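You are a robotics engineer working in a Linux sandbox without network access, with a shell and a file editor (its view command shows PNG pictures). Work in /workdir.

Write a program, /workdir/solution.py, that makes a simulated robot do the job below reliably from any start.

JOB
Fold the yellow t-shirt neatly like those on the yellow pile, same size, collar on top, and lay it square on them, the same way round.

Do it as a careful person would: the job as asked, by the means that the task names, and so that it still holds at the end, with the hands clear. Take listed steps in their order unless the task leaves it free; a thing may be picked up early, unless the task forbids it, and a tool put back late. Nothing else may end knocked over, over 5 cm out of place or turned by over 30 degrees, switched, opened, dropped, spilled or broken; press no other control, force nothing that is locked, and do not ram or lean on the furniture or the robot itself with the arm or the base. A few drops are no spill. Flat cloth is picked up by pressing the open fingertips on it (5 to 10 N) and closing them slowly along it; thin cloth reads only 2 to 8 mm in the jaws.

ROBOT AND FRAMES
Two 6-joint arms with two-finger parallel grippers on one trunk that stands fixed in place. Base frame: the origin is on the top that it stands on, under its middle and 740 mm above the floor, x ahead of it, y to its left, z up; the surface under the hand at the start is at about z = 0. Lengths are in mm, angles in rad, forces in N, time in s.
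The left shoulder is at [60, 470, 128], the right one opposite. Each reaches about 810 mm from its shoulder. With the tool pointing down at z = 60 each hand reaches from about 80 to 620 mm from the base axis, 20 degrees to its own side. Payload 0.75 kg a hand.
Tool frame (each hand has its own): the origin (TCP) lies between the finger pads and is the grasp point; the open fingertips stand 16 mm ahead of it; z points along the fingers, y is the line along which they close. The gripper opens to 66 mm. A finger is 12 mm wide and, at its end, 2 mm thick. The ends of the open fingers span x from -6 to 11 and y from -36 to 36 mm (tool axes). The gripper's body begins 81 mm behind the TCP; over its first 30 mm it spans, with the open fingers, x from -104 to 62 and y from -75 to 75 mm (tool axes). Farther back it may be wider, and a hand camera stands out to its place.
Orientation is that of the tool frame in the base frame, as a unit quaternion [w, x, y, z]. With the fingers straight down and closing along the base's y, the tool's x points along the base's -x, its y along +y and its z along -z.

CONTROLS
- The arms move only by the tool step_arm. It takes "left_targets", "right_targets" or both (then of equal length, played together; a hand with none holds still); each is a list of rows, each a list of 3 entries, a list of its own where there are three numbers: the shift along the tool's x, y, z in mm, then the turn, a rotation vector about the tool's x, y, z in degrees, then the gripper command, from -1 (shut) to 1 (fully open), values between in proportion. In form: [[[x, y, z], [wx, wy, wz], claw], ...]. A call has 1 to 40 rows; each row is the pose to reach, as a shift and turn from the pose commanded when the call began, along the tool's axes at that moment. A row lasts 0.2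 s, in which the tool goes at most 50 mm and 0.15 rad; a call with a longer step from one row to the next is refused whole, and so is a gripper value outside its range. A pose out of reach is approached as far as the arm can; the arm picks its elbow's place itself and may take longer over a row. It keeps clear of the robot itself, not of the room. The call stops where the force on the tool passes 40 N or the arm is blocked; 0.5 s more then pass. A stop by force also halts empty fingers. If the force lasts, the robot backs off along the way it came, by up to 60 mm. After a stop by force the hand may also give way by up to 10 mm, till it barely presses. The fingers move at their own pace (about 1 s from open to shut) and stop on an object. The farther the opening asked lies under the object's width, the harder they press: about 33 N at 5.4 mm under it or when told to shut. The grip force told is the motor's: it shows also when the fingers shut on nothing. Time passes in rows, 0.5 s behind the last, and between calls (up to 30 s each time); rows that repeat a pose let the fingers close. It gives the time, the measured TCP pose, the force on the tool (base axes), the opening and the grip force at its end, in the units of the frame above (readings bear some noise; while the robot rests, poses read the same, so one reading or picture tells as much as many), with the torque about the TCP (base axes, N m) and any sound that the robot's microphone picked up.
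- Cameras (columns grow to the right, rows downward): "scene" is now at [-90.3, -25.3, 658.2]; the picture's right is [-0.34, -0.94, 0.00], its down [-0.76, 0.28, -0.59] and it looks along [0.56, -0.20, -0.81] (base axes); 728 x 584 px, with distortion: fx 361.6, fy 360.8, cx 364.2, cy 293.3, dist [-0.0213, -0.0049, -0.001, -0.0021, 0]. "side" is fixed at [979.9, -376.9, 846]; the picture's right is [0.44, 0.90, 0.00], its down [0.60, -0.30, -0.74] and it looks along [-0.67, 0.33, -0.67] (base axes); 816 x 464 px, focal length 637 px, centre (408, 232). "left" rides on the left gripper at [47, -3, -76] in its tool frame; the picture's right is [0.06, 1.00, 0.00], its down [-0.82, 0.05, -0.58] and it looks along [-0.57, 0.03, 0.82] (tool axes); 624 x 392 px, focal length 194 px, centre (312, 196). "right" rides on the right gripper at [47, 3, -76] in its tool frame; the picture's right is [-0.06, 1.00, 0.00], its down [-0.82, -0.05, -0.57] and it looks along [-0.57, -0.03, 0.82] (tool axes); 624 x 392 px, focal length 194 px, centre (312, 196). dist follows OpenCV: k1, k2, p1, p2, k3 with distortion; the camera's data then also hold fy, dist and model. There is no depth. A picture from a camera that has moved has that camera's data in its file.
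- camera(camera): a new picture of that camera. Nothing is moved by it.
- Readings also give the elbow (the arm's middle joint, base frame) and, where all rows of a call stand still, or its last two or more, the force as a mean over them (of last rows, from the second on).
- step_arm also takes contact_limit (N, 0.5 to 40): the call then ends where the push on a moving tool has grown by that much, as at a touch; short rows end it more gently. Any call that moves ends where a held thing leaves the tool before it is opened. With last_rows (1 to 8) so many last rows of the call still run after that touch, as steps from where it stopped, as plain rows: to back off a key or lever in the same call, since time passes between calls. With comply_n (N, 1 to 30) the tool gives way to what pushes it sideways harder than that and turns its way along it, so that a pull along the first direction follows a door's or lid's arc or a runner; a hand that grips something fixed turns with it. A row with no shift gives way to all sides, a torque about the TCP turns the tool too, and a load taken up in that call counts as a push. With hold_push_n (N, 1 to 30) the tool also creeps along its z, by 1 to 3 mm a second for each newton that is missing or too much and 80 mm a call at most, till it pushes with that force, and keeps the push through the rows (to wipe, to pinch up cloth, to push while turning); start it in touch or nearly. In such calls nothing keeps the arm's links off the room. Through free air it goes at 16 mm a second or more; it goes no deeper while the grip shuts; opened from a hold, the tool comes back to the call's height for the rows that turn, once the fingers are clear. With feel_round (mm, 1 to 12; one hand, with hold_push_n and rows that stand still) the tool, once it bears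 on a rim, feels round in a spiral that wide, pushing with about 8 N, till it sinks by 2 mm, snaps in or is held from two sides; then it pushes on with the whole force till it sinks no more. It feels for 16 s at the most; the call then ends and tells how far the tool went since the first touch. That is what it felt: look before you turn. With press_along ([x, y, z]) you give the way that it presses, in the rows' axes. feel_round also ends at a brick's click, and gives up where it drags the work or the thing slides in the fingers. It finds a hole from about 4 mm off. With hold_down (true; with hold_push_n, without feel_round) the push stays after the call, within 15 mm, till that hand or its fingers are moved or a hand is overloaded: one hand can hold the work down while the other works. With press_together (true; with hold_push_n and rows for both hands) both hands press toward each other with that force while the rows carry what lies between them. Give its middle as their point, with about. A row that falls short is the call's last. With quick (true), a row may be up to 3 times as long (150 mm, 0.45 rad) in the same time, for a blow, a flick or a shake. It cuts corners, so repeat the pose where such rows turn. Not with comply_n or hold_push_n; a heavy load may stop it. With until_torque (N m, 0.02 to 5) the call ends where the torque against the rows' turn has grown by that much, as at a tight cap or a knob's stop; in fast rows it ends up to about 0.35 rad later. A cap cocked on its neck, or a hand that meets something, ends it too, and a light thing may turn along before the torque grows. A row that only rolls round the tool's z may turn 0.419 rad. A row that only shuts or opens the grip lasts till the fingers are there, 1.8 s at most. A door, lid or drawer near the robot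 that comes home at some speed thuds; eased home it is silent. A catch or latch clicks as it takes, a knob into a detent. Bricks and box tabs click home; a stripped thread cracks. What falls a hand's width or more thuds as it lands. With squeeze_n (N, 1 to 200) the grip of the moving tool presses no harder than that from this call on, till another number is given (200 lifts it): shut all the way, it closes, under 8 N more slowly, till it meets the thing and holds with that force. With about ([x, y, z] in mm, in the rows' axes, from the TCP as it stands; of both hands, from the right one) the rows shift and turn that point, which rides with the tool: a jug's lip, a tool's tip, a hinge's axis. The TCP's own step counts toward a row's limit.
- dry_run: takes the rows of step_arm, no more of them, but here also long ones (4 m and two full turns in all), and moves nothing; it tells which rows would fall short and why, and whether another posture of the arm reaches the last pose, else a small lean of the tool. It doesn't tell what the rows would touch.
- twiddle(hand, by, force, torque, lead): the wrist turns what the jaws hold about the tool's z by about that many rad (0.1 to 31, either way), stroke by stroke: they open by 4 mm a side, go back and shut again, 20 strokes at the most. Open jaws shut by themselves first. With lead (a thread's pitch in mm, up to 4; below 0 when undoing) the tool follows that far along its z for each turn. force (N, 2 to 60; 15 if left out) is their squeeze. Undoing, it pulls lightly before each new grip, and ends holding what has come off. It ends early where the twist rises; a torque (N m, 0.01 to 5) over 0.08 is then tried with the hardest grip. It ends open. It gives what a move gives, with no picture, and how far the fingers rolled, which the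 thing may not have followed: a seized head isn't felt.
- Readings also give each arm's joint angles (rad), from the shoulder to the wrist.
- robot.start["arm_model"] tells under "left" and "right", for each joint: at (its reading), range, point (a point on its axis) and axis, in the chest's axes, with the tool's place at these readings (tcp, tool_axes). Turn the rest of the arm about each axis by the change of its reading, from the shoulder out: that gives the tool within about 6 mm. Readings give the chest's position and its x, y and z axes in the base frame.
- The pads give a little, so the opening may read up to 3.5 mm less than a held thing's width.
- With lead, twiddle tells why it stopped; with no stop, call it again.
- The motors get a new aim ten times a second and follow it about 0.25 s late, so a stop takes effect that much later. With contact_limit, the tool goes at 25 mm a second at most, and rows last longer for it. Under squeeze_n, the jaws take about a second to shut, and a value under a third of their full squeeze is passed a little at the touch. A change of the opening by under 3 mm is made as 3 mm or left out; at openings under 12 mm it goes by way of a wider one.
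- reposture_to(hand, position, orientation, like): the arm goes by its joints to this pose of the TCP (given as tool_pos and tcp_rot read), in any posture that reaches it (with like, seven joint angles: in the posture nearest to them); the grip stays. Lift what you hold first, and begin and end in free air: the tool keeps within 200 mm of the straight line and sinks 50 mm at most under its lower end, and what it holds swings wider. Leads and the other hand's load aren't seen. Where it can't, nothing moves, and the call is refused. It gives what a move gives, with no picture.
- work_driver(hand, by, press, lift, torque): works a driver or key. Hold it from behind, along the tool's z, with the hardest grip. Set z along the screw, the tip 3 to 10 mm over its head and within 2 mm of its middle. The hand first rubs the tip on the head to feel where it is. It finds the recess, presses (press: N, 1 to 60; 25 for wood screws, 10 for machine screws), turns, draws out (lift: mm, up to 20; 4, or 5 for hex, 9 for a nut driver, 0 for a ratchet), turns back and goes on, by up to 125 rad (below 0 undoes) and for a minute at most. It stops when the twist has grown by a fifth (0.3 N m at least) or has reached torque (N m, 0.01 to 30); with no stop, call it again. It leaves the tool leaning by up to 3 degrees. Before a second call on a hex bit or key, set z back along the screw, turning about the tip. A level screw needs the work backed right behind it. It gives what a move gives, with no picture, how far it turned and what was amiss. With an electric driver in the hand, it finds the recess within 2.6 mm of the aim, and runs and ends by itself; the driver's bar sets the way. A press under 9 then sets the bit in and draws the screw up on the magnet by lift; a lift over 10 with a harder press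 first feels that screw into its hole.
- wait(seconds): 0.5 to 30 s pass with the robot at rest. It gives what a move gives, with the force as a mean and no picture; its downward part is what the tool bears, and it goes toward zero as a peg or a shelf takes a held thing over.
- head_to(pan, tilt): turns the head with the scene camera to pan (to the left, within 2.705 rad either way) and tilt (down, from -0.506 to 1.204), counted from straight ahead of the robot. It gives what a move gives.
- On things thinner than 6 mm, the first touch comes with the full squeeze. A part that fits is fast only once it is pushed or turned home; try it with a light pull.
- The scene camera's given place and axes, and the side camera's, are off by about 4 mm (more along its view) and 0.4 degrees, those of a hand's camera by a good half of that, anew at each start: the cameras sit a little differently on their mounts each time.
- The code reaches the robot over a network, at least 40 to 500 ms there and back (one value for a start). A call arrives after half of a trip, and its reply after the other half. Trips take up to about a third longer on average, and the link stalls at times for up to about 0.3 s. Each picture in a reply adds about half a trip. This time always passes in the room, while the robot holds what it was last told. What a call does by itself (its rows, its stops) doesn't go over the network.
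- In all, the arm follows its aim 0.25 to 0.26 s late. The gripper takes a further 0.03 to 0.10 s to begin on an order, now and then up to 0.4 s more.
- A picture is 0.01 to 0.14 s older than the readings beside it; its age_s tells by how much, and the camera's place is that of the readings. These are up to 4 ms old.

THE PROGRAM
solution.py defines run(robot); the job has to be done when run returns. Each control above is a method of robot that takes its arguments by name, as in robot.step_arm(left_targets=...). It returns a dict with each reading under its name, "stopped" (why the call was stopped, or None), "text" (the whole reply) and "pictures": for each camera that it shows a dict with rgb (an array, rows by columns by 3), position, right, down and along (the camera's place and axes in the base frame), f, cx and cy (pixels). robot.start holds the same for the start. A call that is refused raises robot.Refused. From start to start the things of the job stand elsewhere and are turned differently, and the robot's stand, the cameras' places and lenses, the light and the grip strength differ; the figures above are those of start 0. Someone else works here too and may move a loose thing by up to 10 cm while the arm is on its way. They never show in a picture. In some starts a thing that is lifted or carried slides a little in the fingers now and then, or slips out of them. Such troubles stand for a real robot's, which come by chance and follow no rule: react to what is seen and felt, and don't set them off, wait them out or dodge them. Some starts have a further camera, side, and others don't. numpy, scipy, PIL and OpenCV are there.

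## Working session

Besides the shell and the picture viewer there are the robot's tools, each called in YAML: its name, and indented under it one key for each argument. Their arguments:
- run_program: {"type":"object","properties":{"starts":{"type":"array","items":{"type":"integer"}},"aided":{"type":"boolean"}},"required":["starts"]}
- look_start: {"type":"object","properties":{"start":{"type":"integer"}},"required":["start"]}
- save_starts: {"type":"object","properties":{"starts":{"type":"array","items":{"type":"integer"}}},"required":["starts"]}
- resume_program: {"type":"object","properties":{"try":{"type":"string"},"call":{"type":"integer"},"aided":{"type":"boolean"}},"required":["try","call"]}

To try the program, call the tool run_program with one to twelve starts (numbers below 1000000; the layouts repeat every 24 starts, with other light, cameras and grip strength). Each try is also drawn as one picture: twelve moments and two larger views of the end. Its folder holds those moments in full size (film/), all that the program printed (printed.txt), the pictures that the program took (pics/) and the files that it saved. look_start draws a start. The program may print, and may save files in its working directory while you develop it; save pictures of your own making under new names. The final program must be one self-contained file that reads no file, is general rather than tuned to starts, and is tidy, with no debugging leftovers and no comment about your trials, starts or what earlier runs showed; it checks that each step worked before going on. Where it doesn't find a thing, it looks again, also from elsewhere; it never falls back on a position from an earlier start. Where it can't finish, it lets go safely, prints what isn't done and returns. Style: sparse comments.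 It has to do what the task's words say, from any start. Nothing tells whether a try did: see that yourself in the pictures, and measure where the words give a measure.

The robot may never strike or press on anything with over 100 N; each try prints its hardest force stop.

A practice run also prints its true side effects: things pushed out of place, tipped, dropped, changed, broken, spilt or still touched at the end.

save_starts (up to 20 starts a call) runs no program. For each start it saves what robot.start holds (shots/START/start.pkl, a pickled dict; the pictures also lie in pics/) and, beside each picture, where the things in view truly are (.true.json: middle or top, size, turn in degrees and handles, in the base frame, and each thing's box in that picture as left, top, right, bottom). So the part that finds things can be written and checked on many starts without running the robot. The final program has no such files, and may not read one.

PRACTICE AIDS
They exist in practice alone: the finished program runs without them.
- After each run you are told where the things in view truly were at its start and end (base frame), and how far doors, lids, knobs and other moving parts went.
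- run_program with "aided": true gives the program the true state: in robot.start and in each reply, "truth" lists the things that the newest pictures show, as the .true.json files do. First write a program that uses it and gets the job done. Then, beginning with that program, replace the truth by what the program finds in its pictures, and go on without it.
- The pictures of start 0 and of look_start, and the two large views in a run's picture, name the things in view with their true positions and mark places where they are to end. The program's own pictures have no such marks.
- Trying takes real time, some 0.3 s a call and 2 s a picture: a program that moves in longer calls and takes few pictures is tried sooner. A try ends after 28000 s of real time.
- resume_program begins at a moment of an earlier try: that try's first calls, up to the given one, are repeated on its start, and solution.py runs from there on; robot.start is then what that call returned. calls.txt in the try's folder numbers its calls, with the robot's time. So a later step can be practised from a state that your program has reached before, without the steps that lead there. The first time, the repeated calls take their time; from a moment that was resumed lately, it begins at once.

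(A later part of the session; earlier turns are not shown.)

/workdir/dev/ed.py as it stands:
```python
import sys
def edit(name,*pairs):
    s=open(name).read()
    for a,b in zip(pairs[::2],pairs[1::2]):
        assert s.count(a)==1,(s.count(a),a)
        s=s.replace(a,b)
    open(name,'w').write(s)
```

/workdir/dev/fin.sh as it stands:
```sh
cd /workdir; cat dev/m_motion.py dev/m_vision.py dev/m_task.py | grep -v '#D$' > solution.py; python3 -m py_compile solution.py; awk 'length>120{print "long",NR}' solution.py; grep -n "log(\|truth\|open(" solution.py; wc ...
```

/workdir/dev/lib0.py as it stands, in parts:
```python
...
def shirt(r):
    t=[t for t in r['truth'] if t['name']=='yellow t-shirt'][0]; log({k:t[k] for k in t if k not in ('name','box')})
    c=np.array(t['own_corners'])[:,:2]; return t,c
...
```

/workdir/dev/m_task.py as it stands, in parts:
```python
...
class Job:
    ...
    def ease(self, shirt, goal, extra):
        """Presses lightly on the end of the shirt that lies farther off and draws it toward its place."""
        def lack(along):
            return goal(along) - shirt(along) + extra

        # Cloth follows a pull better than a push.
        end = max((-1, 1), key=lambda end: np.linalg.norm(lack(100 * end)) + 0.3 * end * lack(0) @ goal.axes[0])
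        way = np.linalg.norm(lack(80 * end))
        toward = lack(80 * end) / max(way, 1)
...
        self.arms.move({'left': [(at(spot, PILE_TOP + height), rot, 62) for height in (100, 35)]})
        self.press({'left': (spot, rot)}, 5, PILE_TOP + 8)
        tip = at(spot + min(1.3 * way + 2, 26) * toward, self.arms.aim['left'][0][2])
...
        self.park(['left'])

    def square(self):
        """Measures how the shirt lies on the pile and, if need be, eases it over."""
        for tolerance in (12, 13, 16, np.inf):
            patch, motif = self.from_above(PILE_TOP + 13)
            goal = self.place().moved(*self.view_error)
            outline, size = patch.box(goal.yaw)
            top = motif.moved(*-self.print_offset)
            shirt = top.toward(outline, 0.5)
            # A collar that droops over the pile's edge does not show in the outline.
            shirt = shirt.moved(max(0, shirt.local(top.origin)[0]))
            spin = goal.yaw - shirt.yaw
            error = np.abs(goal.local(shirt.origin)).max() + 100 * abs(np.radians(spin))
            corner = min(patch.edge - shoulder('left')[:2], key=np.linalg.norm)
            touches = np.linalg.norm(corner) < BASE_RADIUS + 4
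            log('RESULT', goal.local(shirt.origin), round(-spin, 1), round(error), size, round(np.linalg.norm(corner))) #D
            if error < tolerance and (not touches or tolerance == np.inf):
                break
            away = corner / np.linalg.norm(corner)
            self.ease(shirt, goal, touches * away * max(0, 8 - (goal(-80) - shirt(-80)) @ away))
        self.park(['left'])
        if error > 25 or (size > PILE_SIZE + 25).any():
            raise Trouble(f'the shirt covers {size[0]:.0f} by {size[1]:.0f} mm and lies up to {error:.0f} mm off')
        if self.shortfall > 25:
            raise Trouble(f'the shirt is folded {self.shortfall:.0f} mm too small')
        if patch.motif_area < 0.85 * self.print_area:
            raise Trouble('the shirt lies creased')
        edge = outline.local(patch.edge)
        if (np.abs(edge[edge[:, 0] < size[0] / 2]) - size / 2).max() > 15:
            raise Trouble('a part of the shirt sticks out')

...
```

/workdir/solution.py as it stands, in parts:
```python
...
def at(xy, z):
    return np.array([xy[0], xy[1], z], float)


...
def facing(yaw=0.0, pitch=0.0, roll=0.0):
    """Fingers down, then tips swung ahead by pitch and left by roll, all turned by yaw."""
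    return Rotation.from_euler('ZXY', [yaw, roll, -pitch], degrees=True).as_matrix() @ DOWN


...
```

```bash
cd /workdir/dev; grep -E '^(RESULT|FAKE|ease|press|TROU|      T|run|WHY|    \[)' ../runs/065_start84/log.txt | cut -c1-160; python3 ab3.py 062_start84 4 065_start84
```

```text
      T [[414, 515, 43], [434, 486, 49], [352, 520, 51], [385, 444, 43], [459, 522, 43], [354, 466, 74]] 53.0
RESULT [ 5.8 -7.1] 10.4 25 [214.2 184.6] 157
ease t196.2 w7 | l [278 472  77] e[2 3 5] F[ 1 -1  6] op 61.9 0 
press t197.5 w15 | l [278 472  50] e[1 4 4] F[ 0 -2  6] op 61.9 0 
press t198.3 w26 | l [278 472  43] e[2 5 5] F[ 0 -2 12] op 61.9 0 
ease t200.0 w50 | l [262 493  43] e[2 2 4] F[12 -2  0] op 62.3 1 
      T [[412, 515, 43], [429, 485, 49], [348, 522, 51], [382, 445, 43], [452, 519, 43], [344, 472, 75]] 52.0
RESULT [-4.2  2.2] 7.8 18 [214.8 180.7] 156
ease t207.7 w79 | l [404 478  77] e[-1  2  8] F[ 1 -1  5] op 62.7 0 
press t209.5 w92 | l [404 478  50] e[0 2 5] F[ 4 -1  5] op 59.7 0 
      T [[412, 515, 43], [429, 486, 50], [349, 522, 51], [382, 445, 43], [453, 520, 43], [345, 471, 70]] 52.0
press t210.4 w102 | l [404 478  44] e[1 3 8] F[0 0 9] op 59.7 0 
ease t211.9 w122 | l [417 463  44] e[4 7 8] F[-14   4   3] op 62.3 0 
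      T [[413, 513, 43], [437, 477, 48], [351, 521, 50], [382, 444, 42], [464, 511, 43], [351, 467, 84]] 52.0
      T [[413, 513, 43], [436, 478, 49], [350, 521, 50], [382, 445, 43], [462, 513, 43], [350, 467, 79]] 52.0
RESULT [ 2.5 -5. ] 6.5 16 [215.5 182. ] 157
ease t219.9 w147 | l [278 472  77] e[1 3 4] F[ 1 -3  6] op 62.7 0 
press t222.1 w160 | l [278 472  50] e[1 5 3] F[1 1 6] op 61.6 0 
      T [[413, 513, 43], [436, 478, 49], [350, 521, 50], [382, 445, 43], [461, 514, 43], [349, 468, 75]] 52.0
press t222.9 w167 | l [278 472  44] e[2 5 5] F[ 0  2 12] op 61.6 0 
ease t224.4 w184 | l [267 490  44] e[3 3 4] F[12 -3  3] op 61.6 0 
      T [[412, 513, 43], [433, 481, 51], [350, 523, 51], [380, 445, 43], [456, 517, 43], [344, 473, 72]] 52.0
RESULT [-2.4  3.4] 5.3 13 [215.6 181.3] 160
FAKE (15, 0, 3)
RESULT [-17.4   4.1] 1.2 20 [215.3 181.1] 159
ease t237.4 w206 | l [401 489  77] e[1 4 9] F[2 0 6] op 63.1 0 
press t238.7 w212 | l [401 489  50] e[1 4 8] F[1 0 6] op 63.1 0 
press t240.0 w223 | l [401 489  44] e[1 4 8] F[-4 -1  7] op 61.9 0 
      T [[413, 513, 43], [435, 482, 47], [350, 522, 50], [380, 445, 42], [456, 518, 43], [345, 472, 71]] 51.0
press t240.9 w231 | l [401 489  39] e[ 2  4 12] F[ 1  0 16] op 61.9 0 
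ease t242.5 w252 | l [427 490  39] e[ 3  5 12] F[-16   0   8] op 61.9 0 
      T [[416, 513, 43], [454, 483, 43], [359, 521, 50], [384, 446, 42], [472, 522, 35], [362, 471, 88]] 52.0
      T [[416, 513, 43], [452, 483, 49], [359, 521, 51], [384, 446, 43], [469, 521, 32], [361, 471, 84]] 52.0
RESULT [ 3.2 -4.2] 4.2 11 [211.5 183.3] 169
run t254.8 w279 | l [110 334  50] e[ 4  8 -6] F[0 0 7] op 60.4 0 
run t257.5 w282 | l [110 334  50] e[ 4  9 -7] F[-2 -1  7] op 60.4 0 
0 box [217. 185.] [ 2. -7.] 10.5 ext [-122.  122.   80. -118.  101.  -88.] print [-21. -19.] 9.5
1 box [218. 182.] [-4. -1.] 10.0 ext [-122.  116.   84. -107.  101.  -84.] print [-32.  -3.] 6.9
2 box [218. 183.] [ 0. -7.] 5.5 ext [-120.  119.   80. -109.   94.  -90.] print [-25. -13.] 5.1
3 box [218. 183.] [-2. -2.] 6.0 ext [-119.  117.   86. -101.   98.  -89.] print [-30.   0.] 3.4
4 box [217. 183.] [-2. -1.] 7.0 ext [-119.  117.   87. -101.   98.  -88.] print [-31.   0.] 3.4
5 box [214. 185.] [ 6. -7.] 8.5 ext [-110.  123.   80. -110.   95.  -94.] print [ -9. -12.] 6.9
```

View /workdir/tmp/b.png

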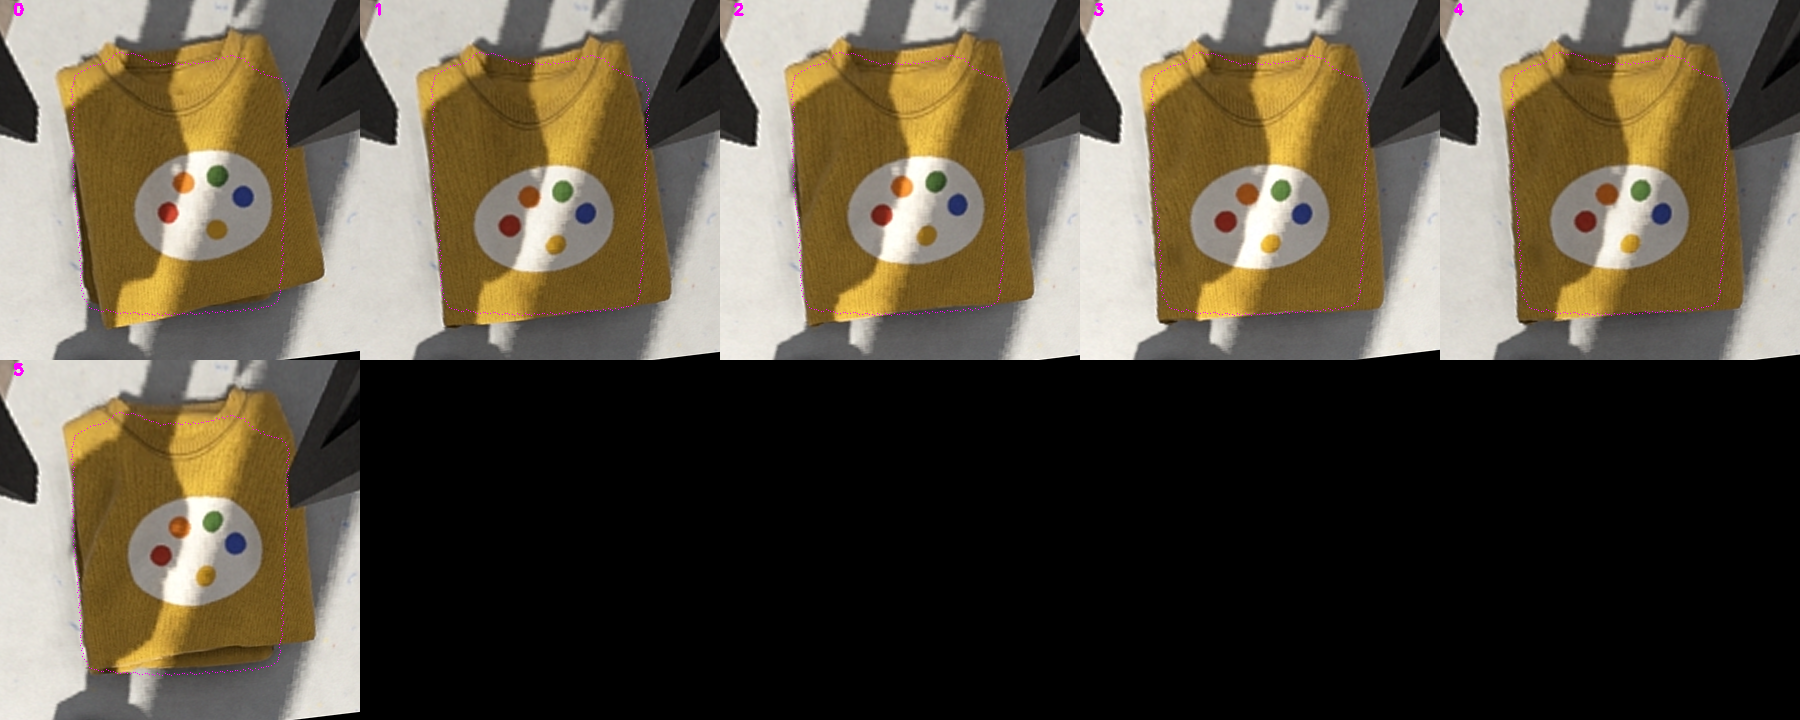

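```bash
cd /workdir/dev; python3 - <<'E'
from ed import edit
edit('m_task.py',"""        way = np.linalg.norm(lack(80 * end))
        toward = lack(80 * end) / max(way, 1)
        spot, rot = self.pile(61 * end - 11, 18 * toward @ goal.axes[1]), facing(self.pile.yaw, -12)
""","""        pull = np.clip(lack(80 * end) * [1.0, 1.4], [-16, -24], [16, 24])
        spot, rot = self.pile(61 * end - 11, 0.75 * pull[1]), facing(self.pile.yaw, -12)
""","at(spot + min(1.3 * way + 2, 26) * toward,","at(spot + pull @ goal.axes,",
"return goal(along) - shirt(along) + extra","return goal.axes @ (goal(along) - shirt(along) + extra)",
"0.3 * end * lack(0) @ goal.axes[0])","0.3 * end * lack(0)[0])",
"max(0, 8 - (goal(-80) - shirt(-80)) @ away)","max(0, 11 - (goal.origin - shirt.origin) @ away)",
"for tolerance in (12, 13, 16, np.inf):","for tolerance in (12, 14, 15, None):",
"if error < tolerance and (not touches or tolerance == np.inf):","if tolerance is None or (error < tolerance and not touches):")
E
sed -n '/def ease/,/def place/p' m_task.py; python3 k.py 0 2>&1 | tail -20; bash fin.sh; cp ../solution.py solution_066.py; cp m_task.py m_task_066.py; cp m_vision.py m_vision_066.py
```

```text
    def ease(self, shirt, goal, extra):
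        """Presses lightly on the end of the shirt that lies farther off and draws it toward its place."""
        def lack(along):
            return goal.axes @ (goal(along) - shirt(along) + extra)

        # Cloth follows a pull better than a push.
        end = max((-1, 1), key=lambda end: np.linalg.norm(lack(100 * end)) + 0.3 * end * lack(0)[0])
        pull = np.clip(lack(80 * end) * [1.0, 1.4], [-16, -24], [16, 24])
        spot, rot = self.pile(61 * end - 11, 0.75 * pull[1]), facing(self.pile.yaw, -12)
        self.arms.move({'left': [(at(spot, PILE_TOP + height), rot, 62) for height in (100, 35)]})
        self.press({'left': (spot, rot)}, 5, PILE_TOP + 8)
        tip = at(spot + pull @ goal.axes, self.arms.aim['left'][0][2])
        self.arms.move({'left': [(tip, turn([0, 0, 1], goal.yaw - shirt.yaw) @ rot, None)]}, 30, rows=4)
        self.park(['left'])

    def square(self):
        """Measures how the shirt lies on the pile and, if need be, eases it over."""
        for tolerance in (12, 14, 15, None):
            patch, motif = self.from_above(PILE_TOP + 13)
            goal = self.place().moved(*self.view_error)
            outline, size = patch.box(goal.yaw)
            top = motif.moved(*-self.print_offset)
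            shirt = top.toward(outline, 0.5)
            # A collar that droops over the pile's edge does not show in the outline.
            shirt = shirt.moved(max(0, shirt.local(top.origin)[0]))
            spin = goal.yaw - shirt.yaw
            error = np.abs(goal.local(shirt.origin)).max() + 100 * abs(np.radians(spin))
            corner = min(patch.edge - shoulder('left')[:2], key=np.linalg.norm)
            touches = np.linalg.norm(corner) < BASE_RADIUS + 4
            log('RESULT', goal.local(shirt.origin), round(-spin, 1), round(error), size, round(np.linalg.norm(corner))) #D
            if tolerance is None or (error < tolerance and not touches):
                break
            away = corner / np.linalg.norm(corner)
            self.ease(shirt, goal, touches * away * max(0, 11 - (goal.origin - shirt.origin) @ away))
        self.park(['left'])
        if error > 25 or (size > PILE_SIZE + 25).any():
            raise Trouble(f'the shirt covers {size[0]:.0f} by {size[1]:.0f} mm and lies up to {error:.0f} mm off')
        if self.shortfall > 25:
            raise Trouble(f'the shirt is folded {self.shortfall:.0f} mm too small')
        if patch.motif_area < 0.85 * self.print_area:
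            raise Trouble('the shirt lies creased')
        edge = outline.local(patch.edge)
        if (np.abs(edge[edge[:, 0] < size[0] / 2]) - size / 2).max() > 15:
            raise Trouble('a part of the shirt sticks out')

    def place(self):
start 0
start 1
start 2
start 3
start 4
start 5
start 6
start 7
start 8
start 9
start 10
start 11
856 solution.py
```

```bash
cd /workdir; cmp solution.py dev/solution_066.py && echo same; wc solution.py
```

```text
same
  856  4843 41142 solution.py
```

run_program:
  starts: [108,109,110,111,112,113,114,115,116,117,118,119]

```text
start 108: the program ran to its end; ended at 194 s after 108 calls; force stops 0; side effects: none; picture: runs/066_start108/film.png
truly, at the start (base frame, mm): yellow t-shirt middle [418.0, 85.0, 2.0], its own corners (two of the hem, then the upper outer ends) [[153.0, 189.0, 2.0], [234.0, -134.0, 2.0], [591.0, -132.0, 3.0], [467.0, 357.0, 3.0]], the middle of its top edge [615.0, 134.0, 2.0], 100% lying open; wooden chest middle [324.0, -305.0, 39.0], turned -90.0 degrees; folded yellow t-shirt middle [354.0, 477.0, 31.0], turned -72.0 degrees; folded yellow t-shirt middle [367.0, 477.0, 10.0], turned -74.0 degrees; wooden foot middle [239.0, -360.0, 17.0], turned -90.0 degrees; wooden pelvis middle [325.0, -410.0, 27.0], turned -90.0 degrees; wooden foot middle [239.0, -420.0, 17.0], turned -90.0 degrees
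truly, at the end (base frame, mm): yellow t-shirt middle [345.0, 478.0, 54.0], its own corners (two of the hem, then the upper outer ends) [[419.0, 514.0, 43.0], [438.0, 481.0, 49.0], [356.0, 529.0, 52.0], [366.0, 440.0, 43.0]], the middle of its top edge [455.0, 520.0, 43.0], 28% lying open; wooden chest middle [324.0, -305.0, 39.0], turned -90.0 degrees; wooden foot middle [239.0, -360.0, 17.0], turned -90.0 degrees; wooden pelvis middle [325.0, -410.0, 27.0], turned -90.0 degrees; wooden foot middle [239.0, -420.0, 17.0], turned -90.0 degrees; folded yellow t-shirt middle [354.0, 482.0, 31.0], turned -71.0 degrees; folded yellow t-shirt middle [368.0, 481.0, 10.0], turned -74.0 degrees; figure plinth middle [295.0, -540.0, 15.0], turned -90.0 degrees
The shirt lies folded on the pile.

start 109: the program ran to its end; ended at 184 s after 108 calls; force stops 0; side effects: none; picture: runs/066_start109/film.png
truly, at the start (base frame, mm): yellow t-shirt middle [405.0, -55.0, 2.0], its own corners (two of the hem, then the upper outer ends) [[149.0, 70.0, 2.0], [205.0, -258.0, 2.0], [561.0, -284.0, 3.0], [476.0, 213.0, 3.0]], the middle of its top edge [605.0, -21.0, 2.0], 100% lying open; wooden chest middle [324.0, -455.0, 39.0], turned -90.0 degrees; folded yellow t-shirt middle [255.0, 260.0, 31.0], turned -94.0 degrees; folded yellow t-shirt middle [265.0, 247.0, 10.0], turned -97.0 degrees; wooden foot middle [239.0, -510.0, 17.0], turned -90.0 degrees; wooden pelvis middle [325.0, -560.0, 27.0], turned -90.0 degrees; wooden foot middle [239.0, -570.0, 17.0], turned -90.0 degrees
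truly, at the end (base frame, mm): yellow t-shirt middle [245.0, 262.0, 55.0], its own corners (two of the hem, then the upper outer ends) [[319.0, 282.0, 43.0], [323.0, 247.0, 43.0], [263.0, 304.0, 56.0], [250.0, 221.0, 43.0]], the middle of its top edge [364.0, 270.0, 43.0], 28% lying open; folded yellow t-shirt middle [255.0, 260.0, 31.0], turned -94.0 degrees; folded yellow t-shirt middle [265.0, 247.0, 10.0], turned -97.0 degrees; wooden chest middle [324.0, -455.0, 39.0], turned -90.0 degrees; wooden foot middle [239.0, -510.0, 17.0], turned -90.0 degrees; wooden pelvis middle [325.0, -560.0, 27.0], turned -90.0 degrees; wooden foot middle [239.0, -570.0, 17.0], turned -90.0 degrees
The shirt lies folded on the pile.

start 110: the program ran to its end; ended at 174 s after 104 calls; force stops 0; side effects: none; picture: runs/066_start110/film.png
truly, at the start (base frame, mm): yellow t-shirt middle [402.0, -113.0, 2.0], its own corners (two of the hem, then the upper outer ends) [[192.0, 80.0, 2.0], [152.0, -250.0, 2.0], [486.0, -377.0, 3.0], [546.0, 124.0, 3.0]], the middle of its top edge [603.0, -137.0, 2.0], 100% lying open; folded yellow t-shirt middle [296.0, 330.0, 31.0], turned -62.0 degrees; folded yellow t-shirt middle [308.0, 325.0, 10.0], turned -64.0 degrees; wooden chest middle [324.0, -455.0, 39.0], turned -90.0 degrees; wooden foot middle [239.0, -510.0, 17.0], turned -90.0 degrees; wooden pelvis middle [325.0, -560.0, 27.0], turned -90.0 degrees
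truly, at the end (base frame, mm): yellow t-shirt middle [283.0, 318.0, 55.0], its own corners (two of the hem, then the upper outer ends) [[342.0, 368.0, 43.0], [359.0, 343.0, 43.0], [293.0, 365.0, 53.0], [323.0, 293.0, 43.0]], the middle of its top edge [384.0, 378.0, 43.0], 27% lying open; folded yellow t-shirt middle [296.0, 330.0, 31.0], turned -62.0 degrees; folded yellow t-shirt middle [308.0, 325.0, 10.0], turned -64.0 degrees; wooden chest middle [324.0, -455.0, 39.0], turned -90.0 degrees; wooden foot middle [239.0, -510.0, 17.0], turned -90.0 degrees; wooden pelvis middle [325.0, -560.0, 27.0], turned -90.0 degrees; wooden foot middle [239.0, -570.0, 17.0], turned -90.0 degrees
The shirt lies folded on the pile.

start 111: the program ran to its end; ended at 227 s after 109 calls; force stops 0; side effects: none; picture: runs/066_start111/film.png
truly, at the start (base frame, mm): yellow t-shirt middle [415.0, 121.0, 2.0], its own corners (two of the hem, then the upper outer ends) [[154.0, 237.0, 2.0], [222.0, -89.0, 2.0], [579.0, -102.0, 3.0], [476.0, 392.0, 3.0]], the middle of its top edge [614.0, 163.0, 2.0], 100% lying open; wooden chest middle [324.0, -255.0, 39.0], turned -90.0 degrees; folded yellow t-shirt middle [290.0, 524.0, 31.0], turned -79.0 degrees; wooden foot middle [239.0, -310.0, 17.0], turned -90.0 degrees; folded yellow t-shirt middle [305.0, 528.0, 10.0], turned -80.0 degrees; wooden pelvis middle [325.0, -360.0, 27.0], turned -90.0 degrees; wooden foot middle [239.0, -370.0, 17.0], turned -90.0 degrees
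truly, at the end (base frame, mm): yellow t-shirt middle [285.0, 523.0, 54.0], its own corners (two of the hem, then the upper outer ends) [[356.0, 558.0, 43.0], [370.0, 520.0, 46.0], [315.0, 559.0, 58.0], [314.0, 509.0, 43.0]], the middle of its top edge [400.0, 546.0, 43.0], 28% lying open; wooden chest middle [324.0, -255.0, 39.0], turned -90.0 degrees; wooden pelvis middle [325.0, -360.0, 27.0], turned -90.0 degrees; wooden foot middle [239.0, -310.0, 17.0], turned -90.0 degrees; wooden foot middle [239.0, -370.0, 17.0], turned -90.0 degrees; folded yellow t-shirt middle [290.0, 525.0, 31.0], turned -79.0 degrees; figure plinth middle [295.0, -490.0, 15.0], turned -90.0 degrees; folded yellow t-shirt middle [305.0, 529.0, 10.0], turned -80.0 degrees; wooden thigh middle [354.0, -615.0, 51.0], turned -90.0 degrees; wooden head middle [294.0, -615.0, 32.0], turned -90.0 degrees; leaflet middle [588.0, -530.0, 133.0], turned -90.0 degrees; wooden upper arm middle [227.0, -620.0, 13.0], turned -90.0 degrees
The shirt lies folded on the pile.

start 112: the program ran to its end; ended at 227 s after 115 calls; force stops 0; side effects: none; picture: runs/066_start112/film.png
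truly, at the start (base frame, mm): yellow t-shirt middle [372.0, -74.0, 2.0], its own corners (two of the hem, then the upper outer ends) [[109.0, 36.0, 2.0], [185.0, -289.0, 2.0], [541.0, -293.0, 3.0], [426.0, 198.0, 3.0]], the middle of its top edge [569.0, -27.0, 2.0], 100% lying open; folded yellow t-shirt middle [252.0, 261.0, 31.0], turned -57.0 degrees; folded yellow t-shirt middle [263.0, 257.0, 10.0], turned -60.0 degrees; wooden chest middle [324.0, -455.0, 39.0], turned -90.0 degrees; wooden foot middle [239.0, -510.0, 17.0], turned -90.0 degrees
truly, at the end (base frame, mm): yellow t-shirt middle [239.0, 250.0, 56.0], its own corners (two of the hem, then the upper outer ends) [[278.0, 308.0, 43.0], [326.0, 258.0, 49.0], [241.0, 289.0, 62.0], [268.0, 238.0, 43.0]], the middle of its top edge [342.0, 312.0, 43.0], 28% lying open; folded yellow t-shirt middle [252.0, 262.0, 31.0], turned -57.0 degrees; folded yellow t-shirt middle [263.0, 257.0, 10.0], turned -60.0 degrees; wooden chest middle [324.0, -455.0, 39.0], turned -90.0 degrees; wooden foot middle [239.0, -510.0, 17.0], turned -90.0 degrees; wooden pelvis middle [325.0, -560.0, 27.0], turned -90.0 degrees; wooden foot middle [239.0, -570.0, 17.0], turned -90.0 degrees
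The shirt lies folded on the pile.

start 113: the program ran to its end; ended at 217 s after 113 calls; force stops 0; side effects: none; picture: runs/066_start113/film.png
truly, at the start (base frame, mm): yellow t-shirt middle [318.0, -21.0, 2.0], its own corners (two of the hem, then the upper outer ends) [[115.0, 179.0, 2.0], [64.0, -150.0, 2.0], [393.0, -288.0, 3.0], [470.0, 211.0, 3.0]], the middle of its top edge [519.0, -52.0, 2.0], 100% lying open; folded yellow t-shirt middle [433.0, 409.0, 31.0], turned -107.0 degrees; folded yellow t-shirt middle [440.0, 399.0, 10.0], turned -110.0 degrees; wooden chest middle [274.0, -405.0, 39.0], turned -90.0 degrees; wooden foot middle [189.0, -460.0, 17.0], turned -90.0 degrees; wooden pelvis middle [275.0, -510.0, 27.0], turned -90.0 degrees; wooden foot middle [189.0, -520.0, 17.0], turned -90.0 degrees
truly, at the end (base frame, mm): yellow t-shirt middle [433.0, 416.0, 54.0], its own corners (two of the hem, then the upper outer ends) [[508.0, 409.0, 43.0], [490.0, 375.0, 54.0], [478.0, 432.0, 52.0], [433.0, 379.0, 43.0]], the middle of its top edge [545.0, 377.0, 43.0], 28% lying open; wooden chest middle [274.0, -405.0, 39.0], turned -90.0 degrees; folded yellow t-shirt middle [437.0, 414.0, 31.0], turned -106.0 degrees; folded yellow t-shirt middle [444.0, 403.0, 10.0], turned -109.0 degrees; wooden foot middle [189.0, -460.0, 17.0], turned -90.0 degrees; wooden pelvis middle [275.0, -510.0, 27.0], turned -90.0 degrees; wooden foot middle [189.0, -520.0, 17.0], turned -90.0 degrees
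The shirt lies folded on the pile.

start 114: the program ran to its end; ended at 202 s after 109 calls; force stops 0; side effects: none; picture: runs/066_start114/film.png
truly, at the start (base frame, mm): yellow t-shirt middle [427.0, -86.0, 2.0], its own corners (two of the hem, then the upper outer ends) [[158.0, 9.0, 2.0], [251.0, -310.0, 2.0], [607.0, -297.0, 3.0], [467.0, 188.0, 3.0]], the middle of its top edge [622.0, -30.0, 2.0], 100% lying open; folded yellow t-shirt middle [286.0, 328.0, 31.0], turned -113.0 degrees; folded yellow t-shirt middle [291.0, 322.0, 10.0], turned -115.0 degrees; wooden chest middle [324.0, -455.0, 39.0], turned -90.0 degrees; wooden foot middle [239.0, -510.0, 17.0], turned -90.0 degrees
truly, at the end (base frame, mm): yellow t-shirt middle [271.0, 332.0, 54.0], its own corners (two of the hem, then the upper outer ends) [[346.0, 310.0, 43.0], [331.0, 293.0, 54.0], [324.0, 365.0, 52.0], [269.0, 303.0, 43.0]], the middle of its top edge [379.0, 283.0, 43.0], 28% lying open; folded yellow t-shirt middle [286.0, 328.0, 31.0], turned -113.0 degrees; folded yellow t-shirt middle [291.0, 322.0, 10.0], turned -115.0 degrees; wooden chest middle [324.0, -455.0, 39.0], turned -90.0 degrees; wooden foot middle [239.0, -510.0, 17.0], turned -90.0 degrees; wooden pelvis middle [325.0, -560.0, 27.0], turned -90.0 degrees; wooden foot middle [239.0, -570.0, 17.0], turned -90.0 degrees
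The shirt lies folded on the pile.

start 115: the program ran to its end; ended at 202 s after 106 calls; force stops 0; side effects: none; picture: runs/066_start115/film.png
truly, at the start (base frame, mm): yellow t-shirt middle [399.0, -89.0, 2.0], its own corners (two of the hem, then the upper outer ends) [[211.0, 125.0, 2.0], [136.0, -199.0, 2.0], [454.0, -361.0, 3.0], [567.0, 131.0, 3.0]], the middle of its top edge [597.0, -135.0, 2.0], 100% lying open; folded yellow t-shirt middle [223.0, 267.0, 31.0], turned -68.0 degrees; folded yellow t-shirt middle [236.0, 265.0, 10.0], turned -71.0 degrees; wooden chest middle [324.0, -455.0, 39.0], turned -90.0 degrees; wooden foot middle [239.0, -510.0, 17.0], turned -90.0 degrees; wooden pelvis middle [325.0, -560.0, 27.0], turned -90.0 degrees
truly, at the end (base frame, mm): yellow t-shirt middle [217.0, 261.0, 57.0], its own corners (two of the hem, then the upper outer ends) [[278.0, 307.0, 43.0], [290.0, 287.0, 43.0], [221.0, 303.0, 61.0], [249.0, 232.0, 43.0]], the middle of its top edge [329.0, 301.0, 43.0], 27% lying open; folded yellow t-shirt middle [223.0, 267.0, 31.0], turned -68.0 degrees; folded yellow t-shirt middle [236.0, 265.0, 10.0], turned -71.0 degrees; wooden chest middle [324.0, -455.0, 39.0], turned -90.0 degrees; wooden foot middle [239.0, -510.0, 17.0], turned -90.0 degrees; wooden pelvis middle [325.0, -560.0, 27.0], turned -90.0 degrees; wooden foot middle [239.0, -570.0, 17.0], turned -90.0 degrees
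The shirt lies folded on the pile.

start 116: the program ran to its end; ended at 181 s after 107 calls; force stops 0; side effects: none; picture: runs/066_start116/film.png
truly, at the start (base frame, mm): yellow t-shirt middle [380.0, 74.0, 2.0], its own corners (two of the hem, then the upper outer ends) [[176.0, 273.0, 2.0], [126.0, -56.0, 2.0], [456.0, -192.0, 3.0], [531.0, 307.0, 3.0]], the middle of its top edge [581.0, 44.0, 2.0], 100% lying open; folded yellow t-shirt middle [298.0, 480.0, 31.0], turned -84.0 degrees; folded yellow t-shirt middle [311.0, 477.0, 10.0], turned -87.0 degrees; wooden chest middle [274.0, -305.0, 39.0], turned -90.0 degrees; wooden foot middle [189.0, -360.0, 17.0], turned -90.0 degrees; wooden pelvis middle [275.0, -410.0, 27.0], turned -90.0 degrees
truly, at the end (base frame, mm): yellow t-shirt middle [291.0, 472.0, 54.0], its own corners (two of the hem, then the upper outer ends) [[360.0, 506.0, 43.0], [386.0, 455.0, 46.0], [324.0, 484.0, 62.0], [313.0, 444.0, 43.0]], the middle of its top edge [407.0, 480.0, 44.0], 29% lying open; wooden chest middle [274.0, -305.0, 39.0], turned -90.0 degrees; wooden pelvis middle [275.0, -410.0, 27.0], turned -90.0 degrees; wooden foot middle [189.0, -360.0, 17.0], turned -90.0 degrees; folded yellow t-shirt middle [298.0, 480.0, 31.0], turned -84.0 degrees; wooden foot middle [189.0, -420.0, 17.0], turned -90.0 degrees; folded yellow t-shirt middle [312.0, 477.0, 10.0], turned -87.0 degrees; figure plinth middle [245.0, -540.0, 15.0], turned -90.0 degrees; leaflet middle [538.0, -580.0, 133.0], turned -90.0 degrees; wooden thigh middle [304.0, -665.0, 51.0], turned -90.0 degrees
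The shirt lies folded on the pile.

start 117: the program ran to its end; ended at 173 s after 104 calls; force stops 0; side effects: none; picture: runs/066_start117/film.png
truly, at the start (base frame, mm): yellow t-shirt middle [368.0, -100.0, 2.0], its own corners (two of the hem, then the upper outer ends) [[136.0, 66.0, 2.0], [137.0, -267.0, 2.0], [484.0, -352.0, 3.0], [482.0, 153.0, 3.0]], the middle of its top edge [571.0, -99.0, 2.0], 100% lying open; folded yellow t-shirt middle [264.0, 286.0, 31.0], turned -57.0 degrees; folded yellow t-shirt middle [275.0, 282.0, 10.0], turned -59.0 degrees; wooden chest middle [324.0, -455.0, 39.0], turned -90.0 degrees; wooden foot middle [239.0, -510.0, 17.0], turned -90.0 degrees; wooden pelvis middle [325.0, -560.0, 27.0], turned -90.0 degrees
truly, at the end (base frame, mm): yellow t-shirt middle [250.0, 276.0, 56.0], its own corners (two of the hem, then the upper outer ends) [[306.0, 332.0, 43.0], [335.0, 295.0, 48.0], [250.0, 320.0, 57.0], [286.0, 258.0, 43.0]], the middle of its top edge [352.0, 337.0, 46.0], 28% lying open; folded yellow t-shirt middle [264.0, 286.0, 31.0], turned -57.0 degrees; folded yellow t-shirt middle [275.0, 282.0, 10.0], turned -59.0 degrees; wooden chest middle [324.0, -455.0, 39.0], turned -90.0 degrees; wooden foot middle [239.0, -510.0, 17.0], turned -90.0 degrees; wooden pelvis middle [325.0, -560.0, 27.0], turned -90.0 degrees; wooden foot middle [239.0, -570.0, 17.0], turned -90.0 degrees
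The shirt lies folded on the pile.

start 118: the program ran to its end; ended at 184 s after 103 calls; force stops 0; side effects: none; picture: runs/066_start118/film.png
truly, at the start (base frame, mm): yellow t-shirt middle [362.0, 53.0, 2.0], its own corners (two of the hem, then the upper outer ends) [[119.0, 203.0, 2.0], [143.0, -130.0, 2.0], [495.0, -190.0, 3.0], [458.0, 313.0, 3.0]], the middle of its top edge [564.0, 68.0, 2.0], 100% lying open; leaflet middle [538.0, -580.0, 133.0], turned -90.0 degrees; wooden pelvis middle [275.0, -410.0, 27.0], turned -90.0 degrees; figure plinth middle [245.0, -540.0, 15.0], turned -90.0 degrees; wooden thigh middle [304.0, -665.0, 51.0], turned -90.0 degrees; wooden chest middle [274.0, -305.0, 39.0], turned -90.0 degrees; wooden foot middle [189.0, -420.0, 17.0], turned -90.0 degrees; wooden foot middle [189.0, -360.0, 17.0], turned -90.0 degrees; peg board middle [274.0, -745.0, 11.0], turned -90.0 degrees; folded yellow t-shirt middle [297.0, 515.0, 31.0], turned -107.0 degrees; folded yellow t-shirt middle [303.0, 505.0, 10.0], turned -109.0 degrees
truly, at the end (base frame, mm): yellow t-shirt middle [302.0, 520.0, 56.0], its own corners (two of the hem, then the upper outer ends) [[387.0, 518.0, 44.0], [376.0, 496.0, 43.0], [340.0, 547.0, 59.0], [292.0, 502.0, 43.0]], the middle of its top edge [410.0, 484.0, 40.0], 27% lying open; wooden chest middle [274.0, -305.0, 39.0], turned -90.0 degrees; wooden pelvis middle [275.0, -410.0, 27.0], turned -90.0 degrees; wooden foot middle [189.0, -360.0, 17.0], turned -90.0 degrees; wooden foot middle [189.0, -420.0, 17.0], turned -90.0 degrees; folded yellow t-shirt middle [297.0, 515.0, 31.0], turned -107.0 degrees; folded yellow t-shirt middle [303.0, 505.0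, 10.0], turned -109.0 degrees; figure plinth middle [245.0, -540.0, 15.0], turned -90.0 degrees; leaflet middle [538.0, -580.0, 133.0], turned -90.0 degrees; wooden thigh middle [304.0, -665.0, 51.0], turned -90.0 degrees
The shirt lies folded on the pile.

start 119: the program ran to its end; ended at 193 s after 105 calls; force stops 0; side effects: none; picture: runs/066_start119/film.png
truly, at the start (base frame, mm): yellow t-shirt middle [364.0, 112.0, 2.0], its own corners (two of the hem, then the upper outer ends) [[107.0, 235.0, 2.0], [166.0, -93.0, 2.0], [522.0, -116.0, 3.0], [432.0, 381.0, 3.0]], the middle of its top edge [564.0, 148.0, 2.0], 100% lying open; folded yellow t-shirt middle [296.0, 517.0, 31.0], turned -68.0 degrees; wooden chest middle [324.0, -255.0, 39.0], turned -90.0 degrees; folded yellow t-shirt middle [309.0, 514.0, 10.0], turned -70.0 degrees; wooden foot middle [239.0, -310.0, 17.0], turned -90.0 degrees; wooden pelvis middle [325.0, -360.0, 27.0], turned -90.0 degrees; wooden foot middle [239.0, -370.0, 17.0], turned -90.0 degrees
truly, at the end (base frame, mm): yellow t-shirt middle [283.0, 515.0, 56.0], its own corners (two of the hem, then the upper outer ends) [[345.0, 546.0, 43.0], [370.0, 531.0, 46.0], [309.0, 566.0, 55.0], [285.0, 495.0, 43.0]], the middle of its top edge [391.0, 568.0, 50.0], 27% lying open; wooden chest middle [324.0, -255.0, 39.0], turned -90.0 degrees; wooden pelvis middle [325.0, -360.0, 27.0], turned -90.0 degrees; wooden foot middle [239.0, -310.0, 17.0], turned -90.0 degrees; wooden foot middle [239.0, -370.0, 17.0], turned -90.0 degrees; folded yellow t-shirt middle [296.0, 517.0, 31.0], turned -68.0 degrees; figure plinth middle [295.0, -490.0, 15.0], turned -90.0 degrees; folded yellow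 t-shirt middle [309.0, 514.0, 10.0], turned -70.0 degrees; wooden thigh middle [354.0, -615.0, 51.0], turned -90.0 degrees; wooden head middle [294.0, -615.0, 32.0], turned -90.0 degrees; leaflet middle [588.0, -530.0, 133.0], turned -90.0 degrees; wooden upper arm middle [227.0, -620.0, 13.0], turned -90.0 degrees
The shirt lies folded on the pile.
```

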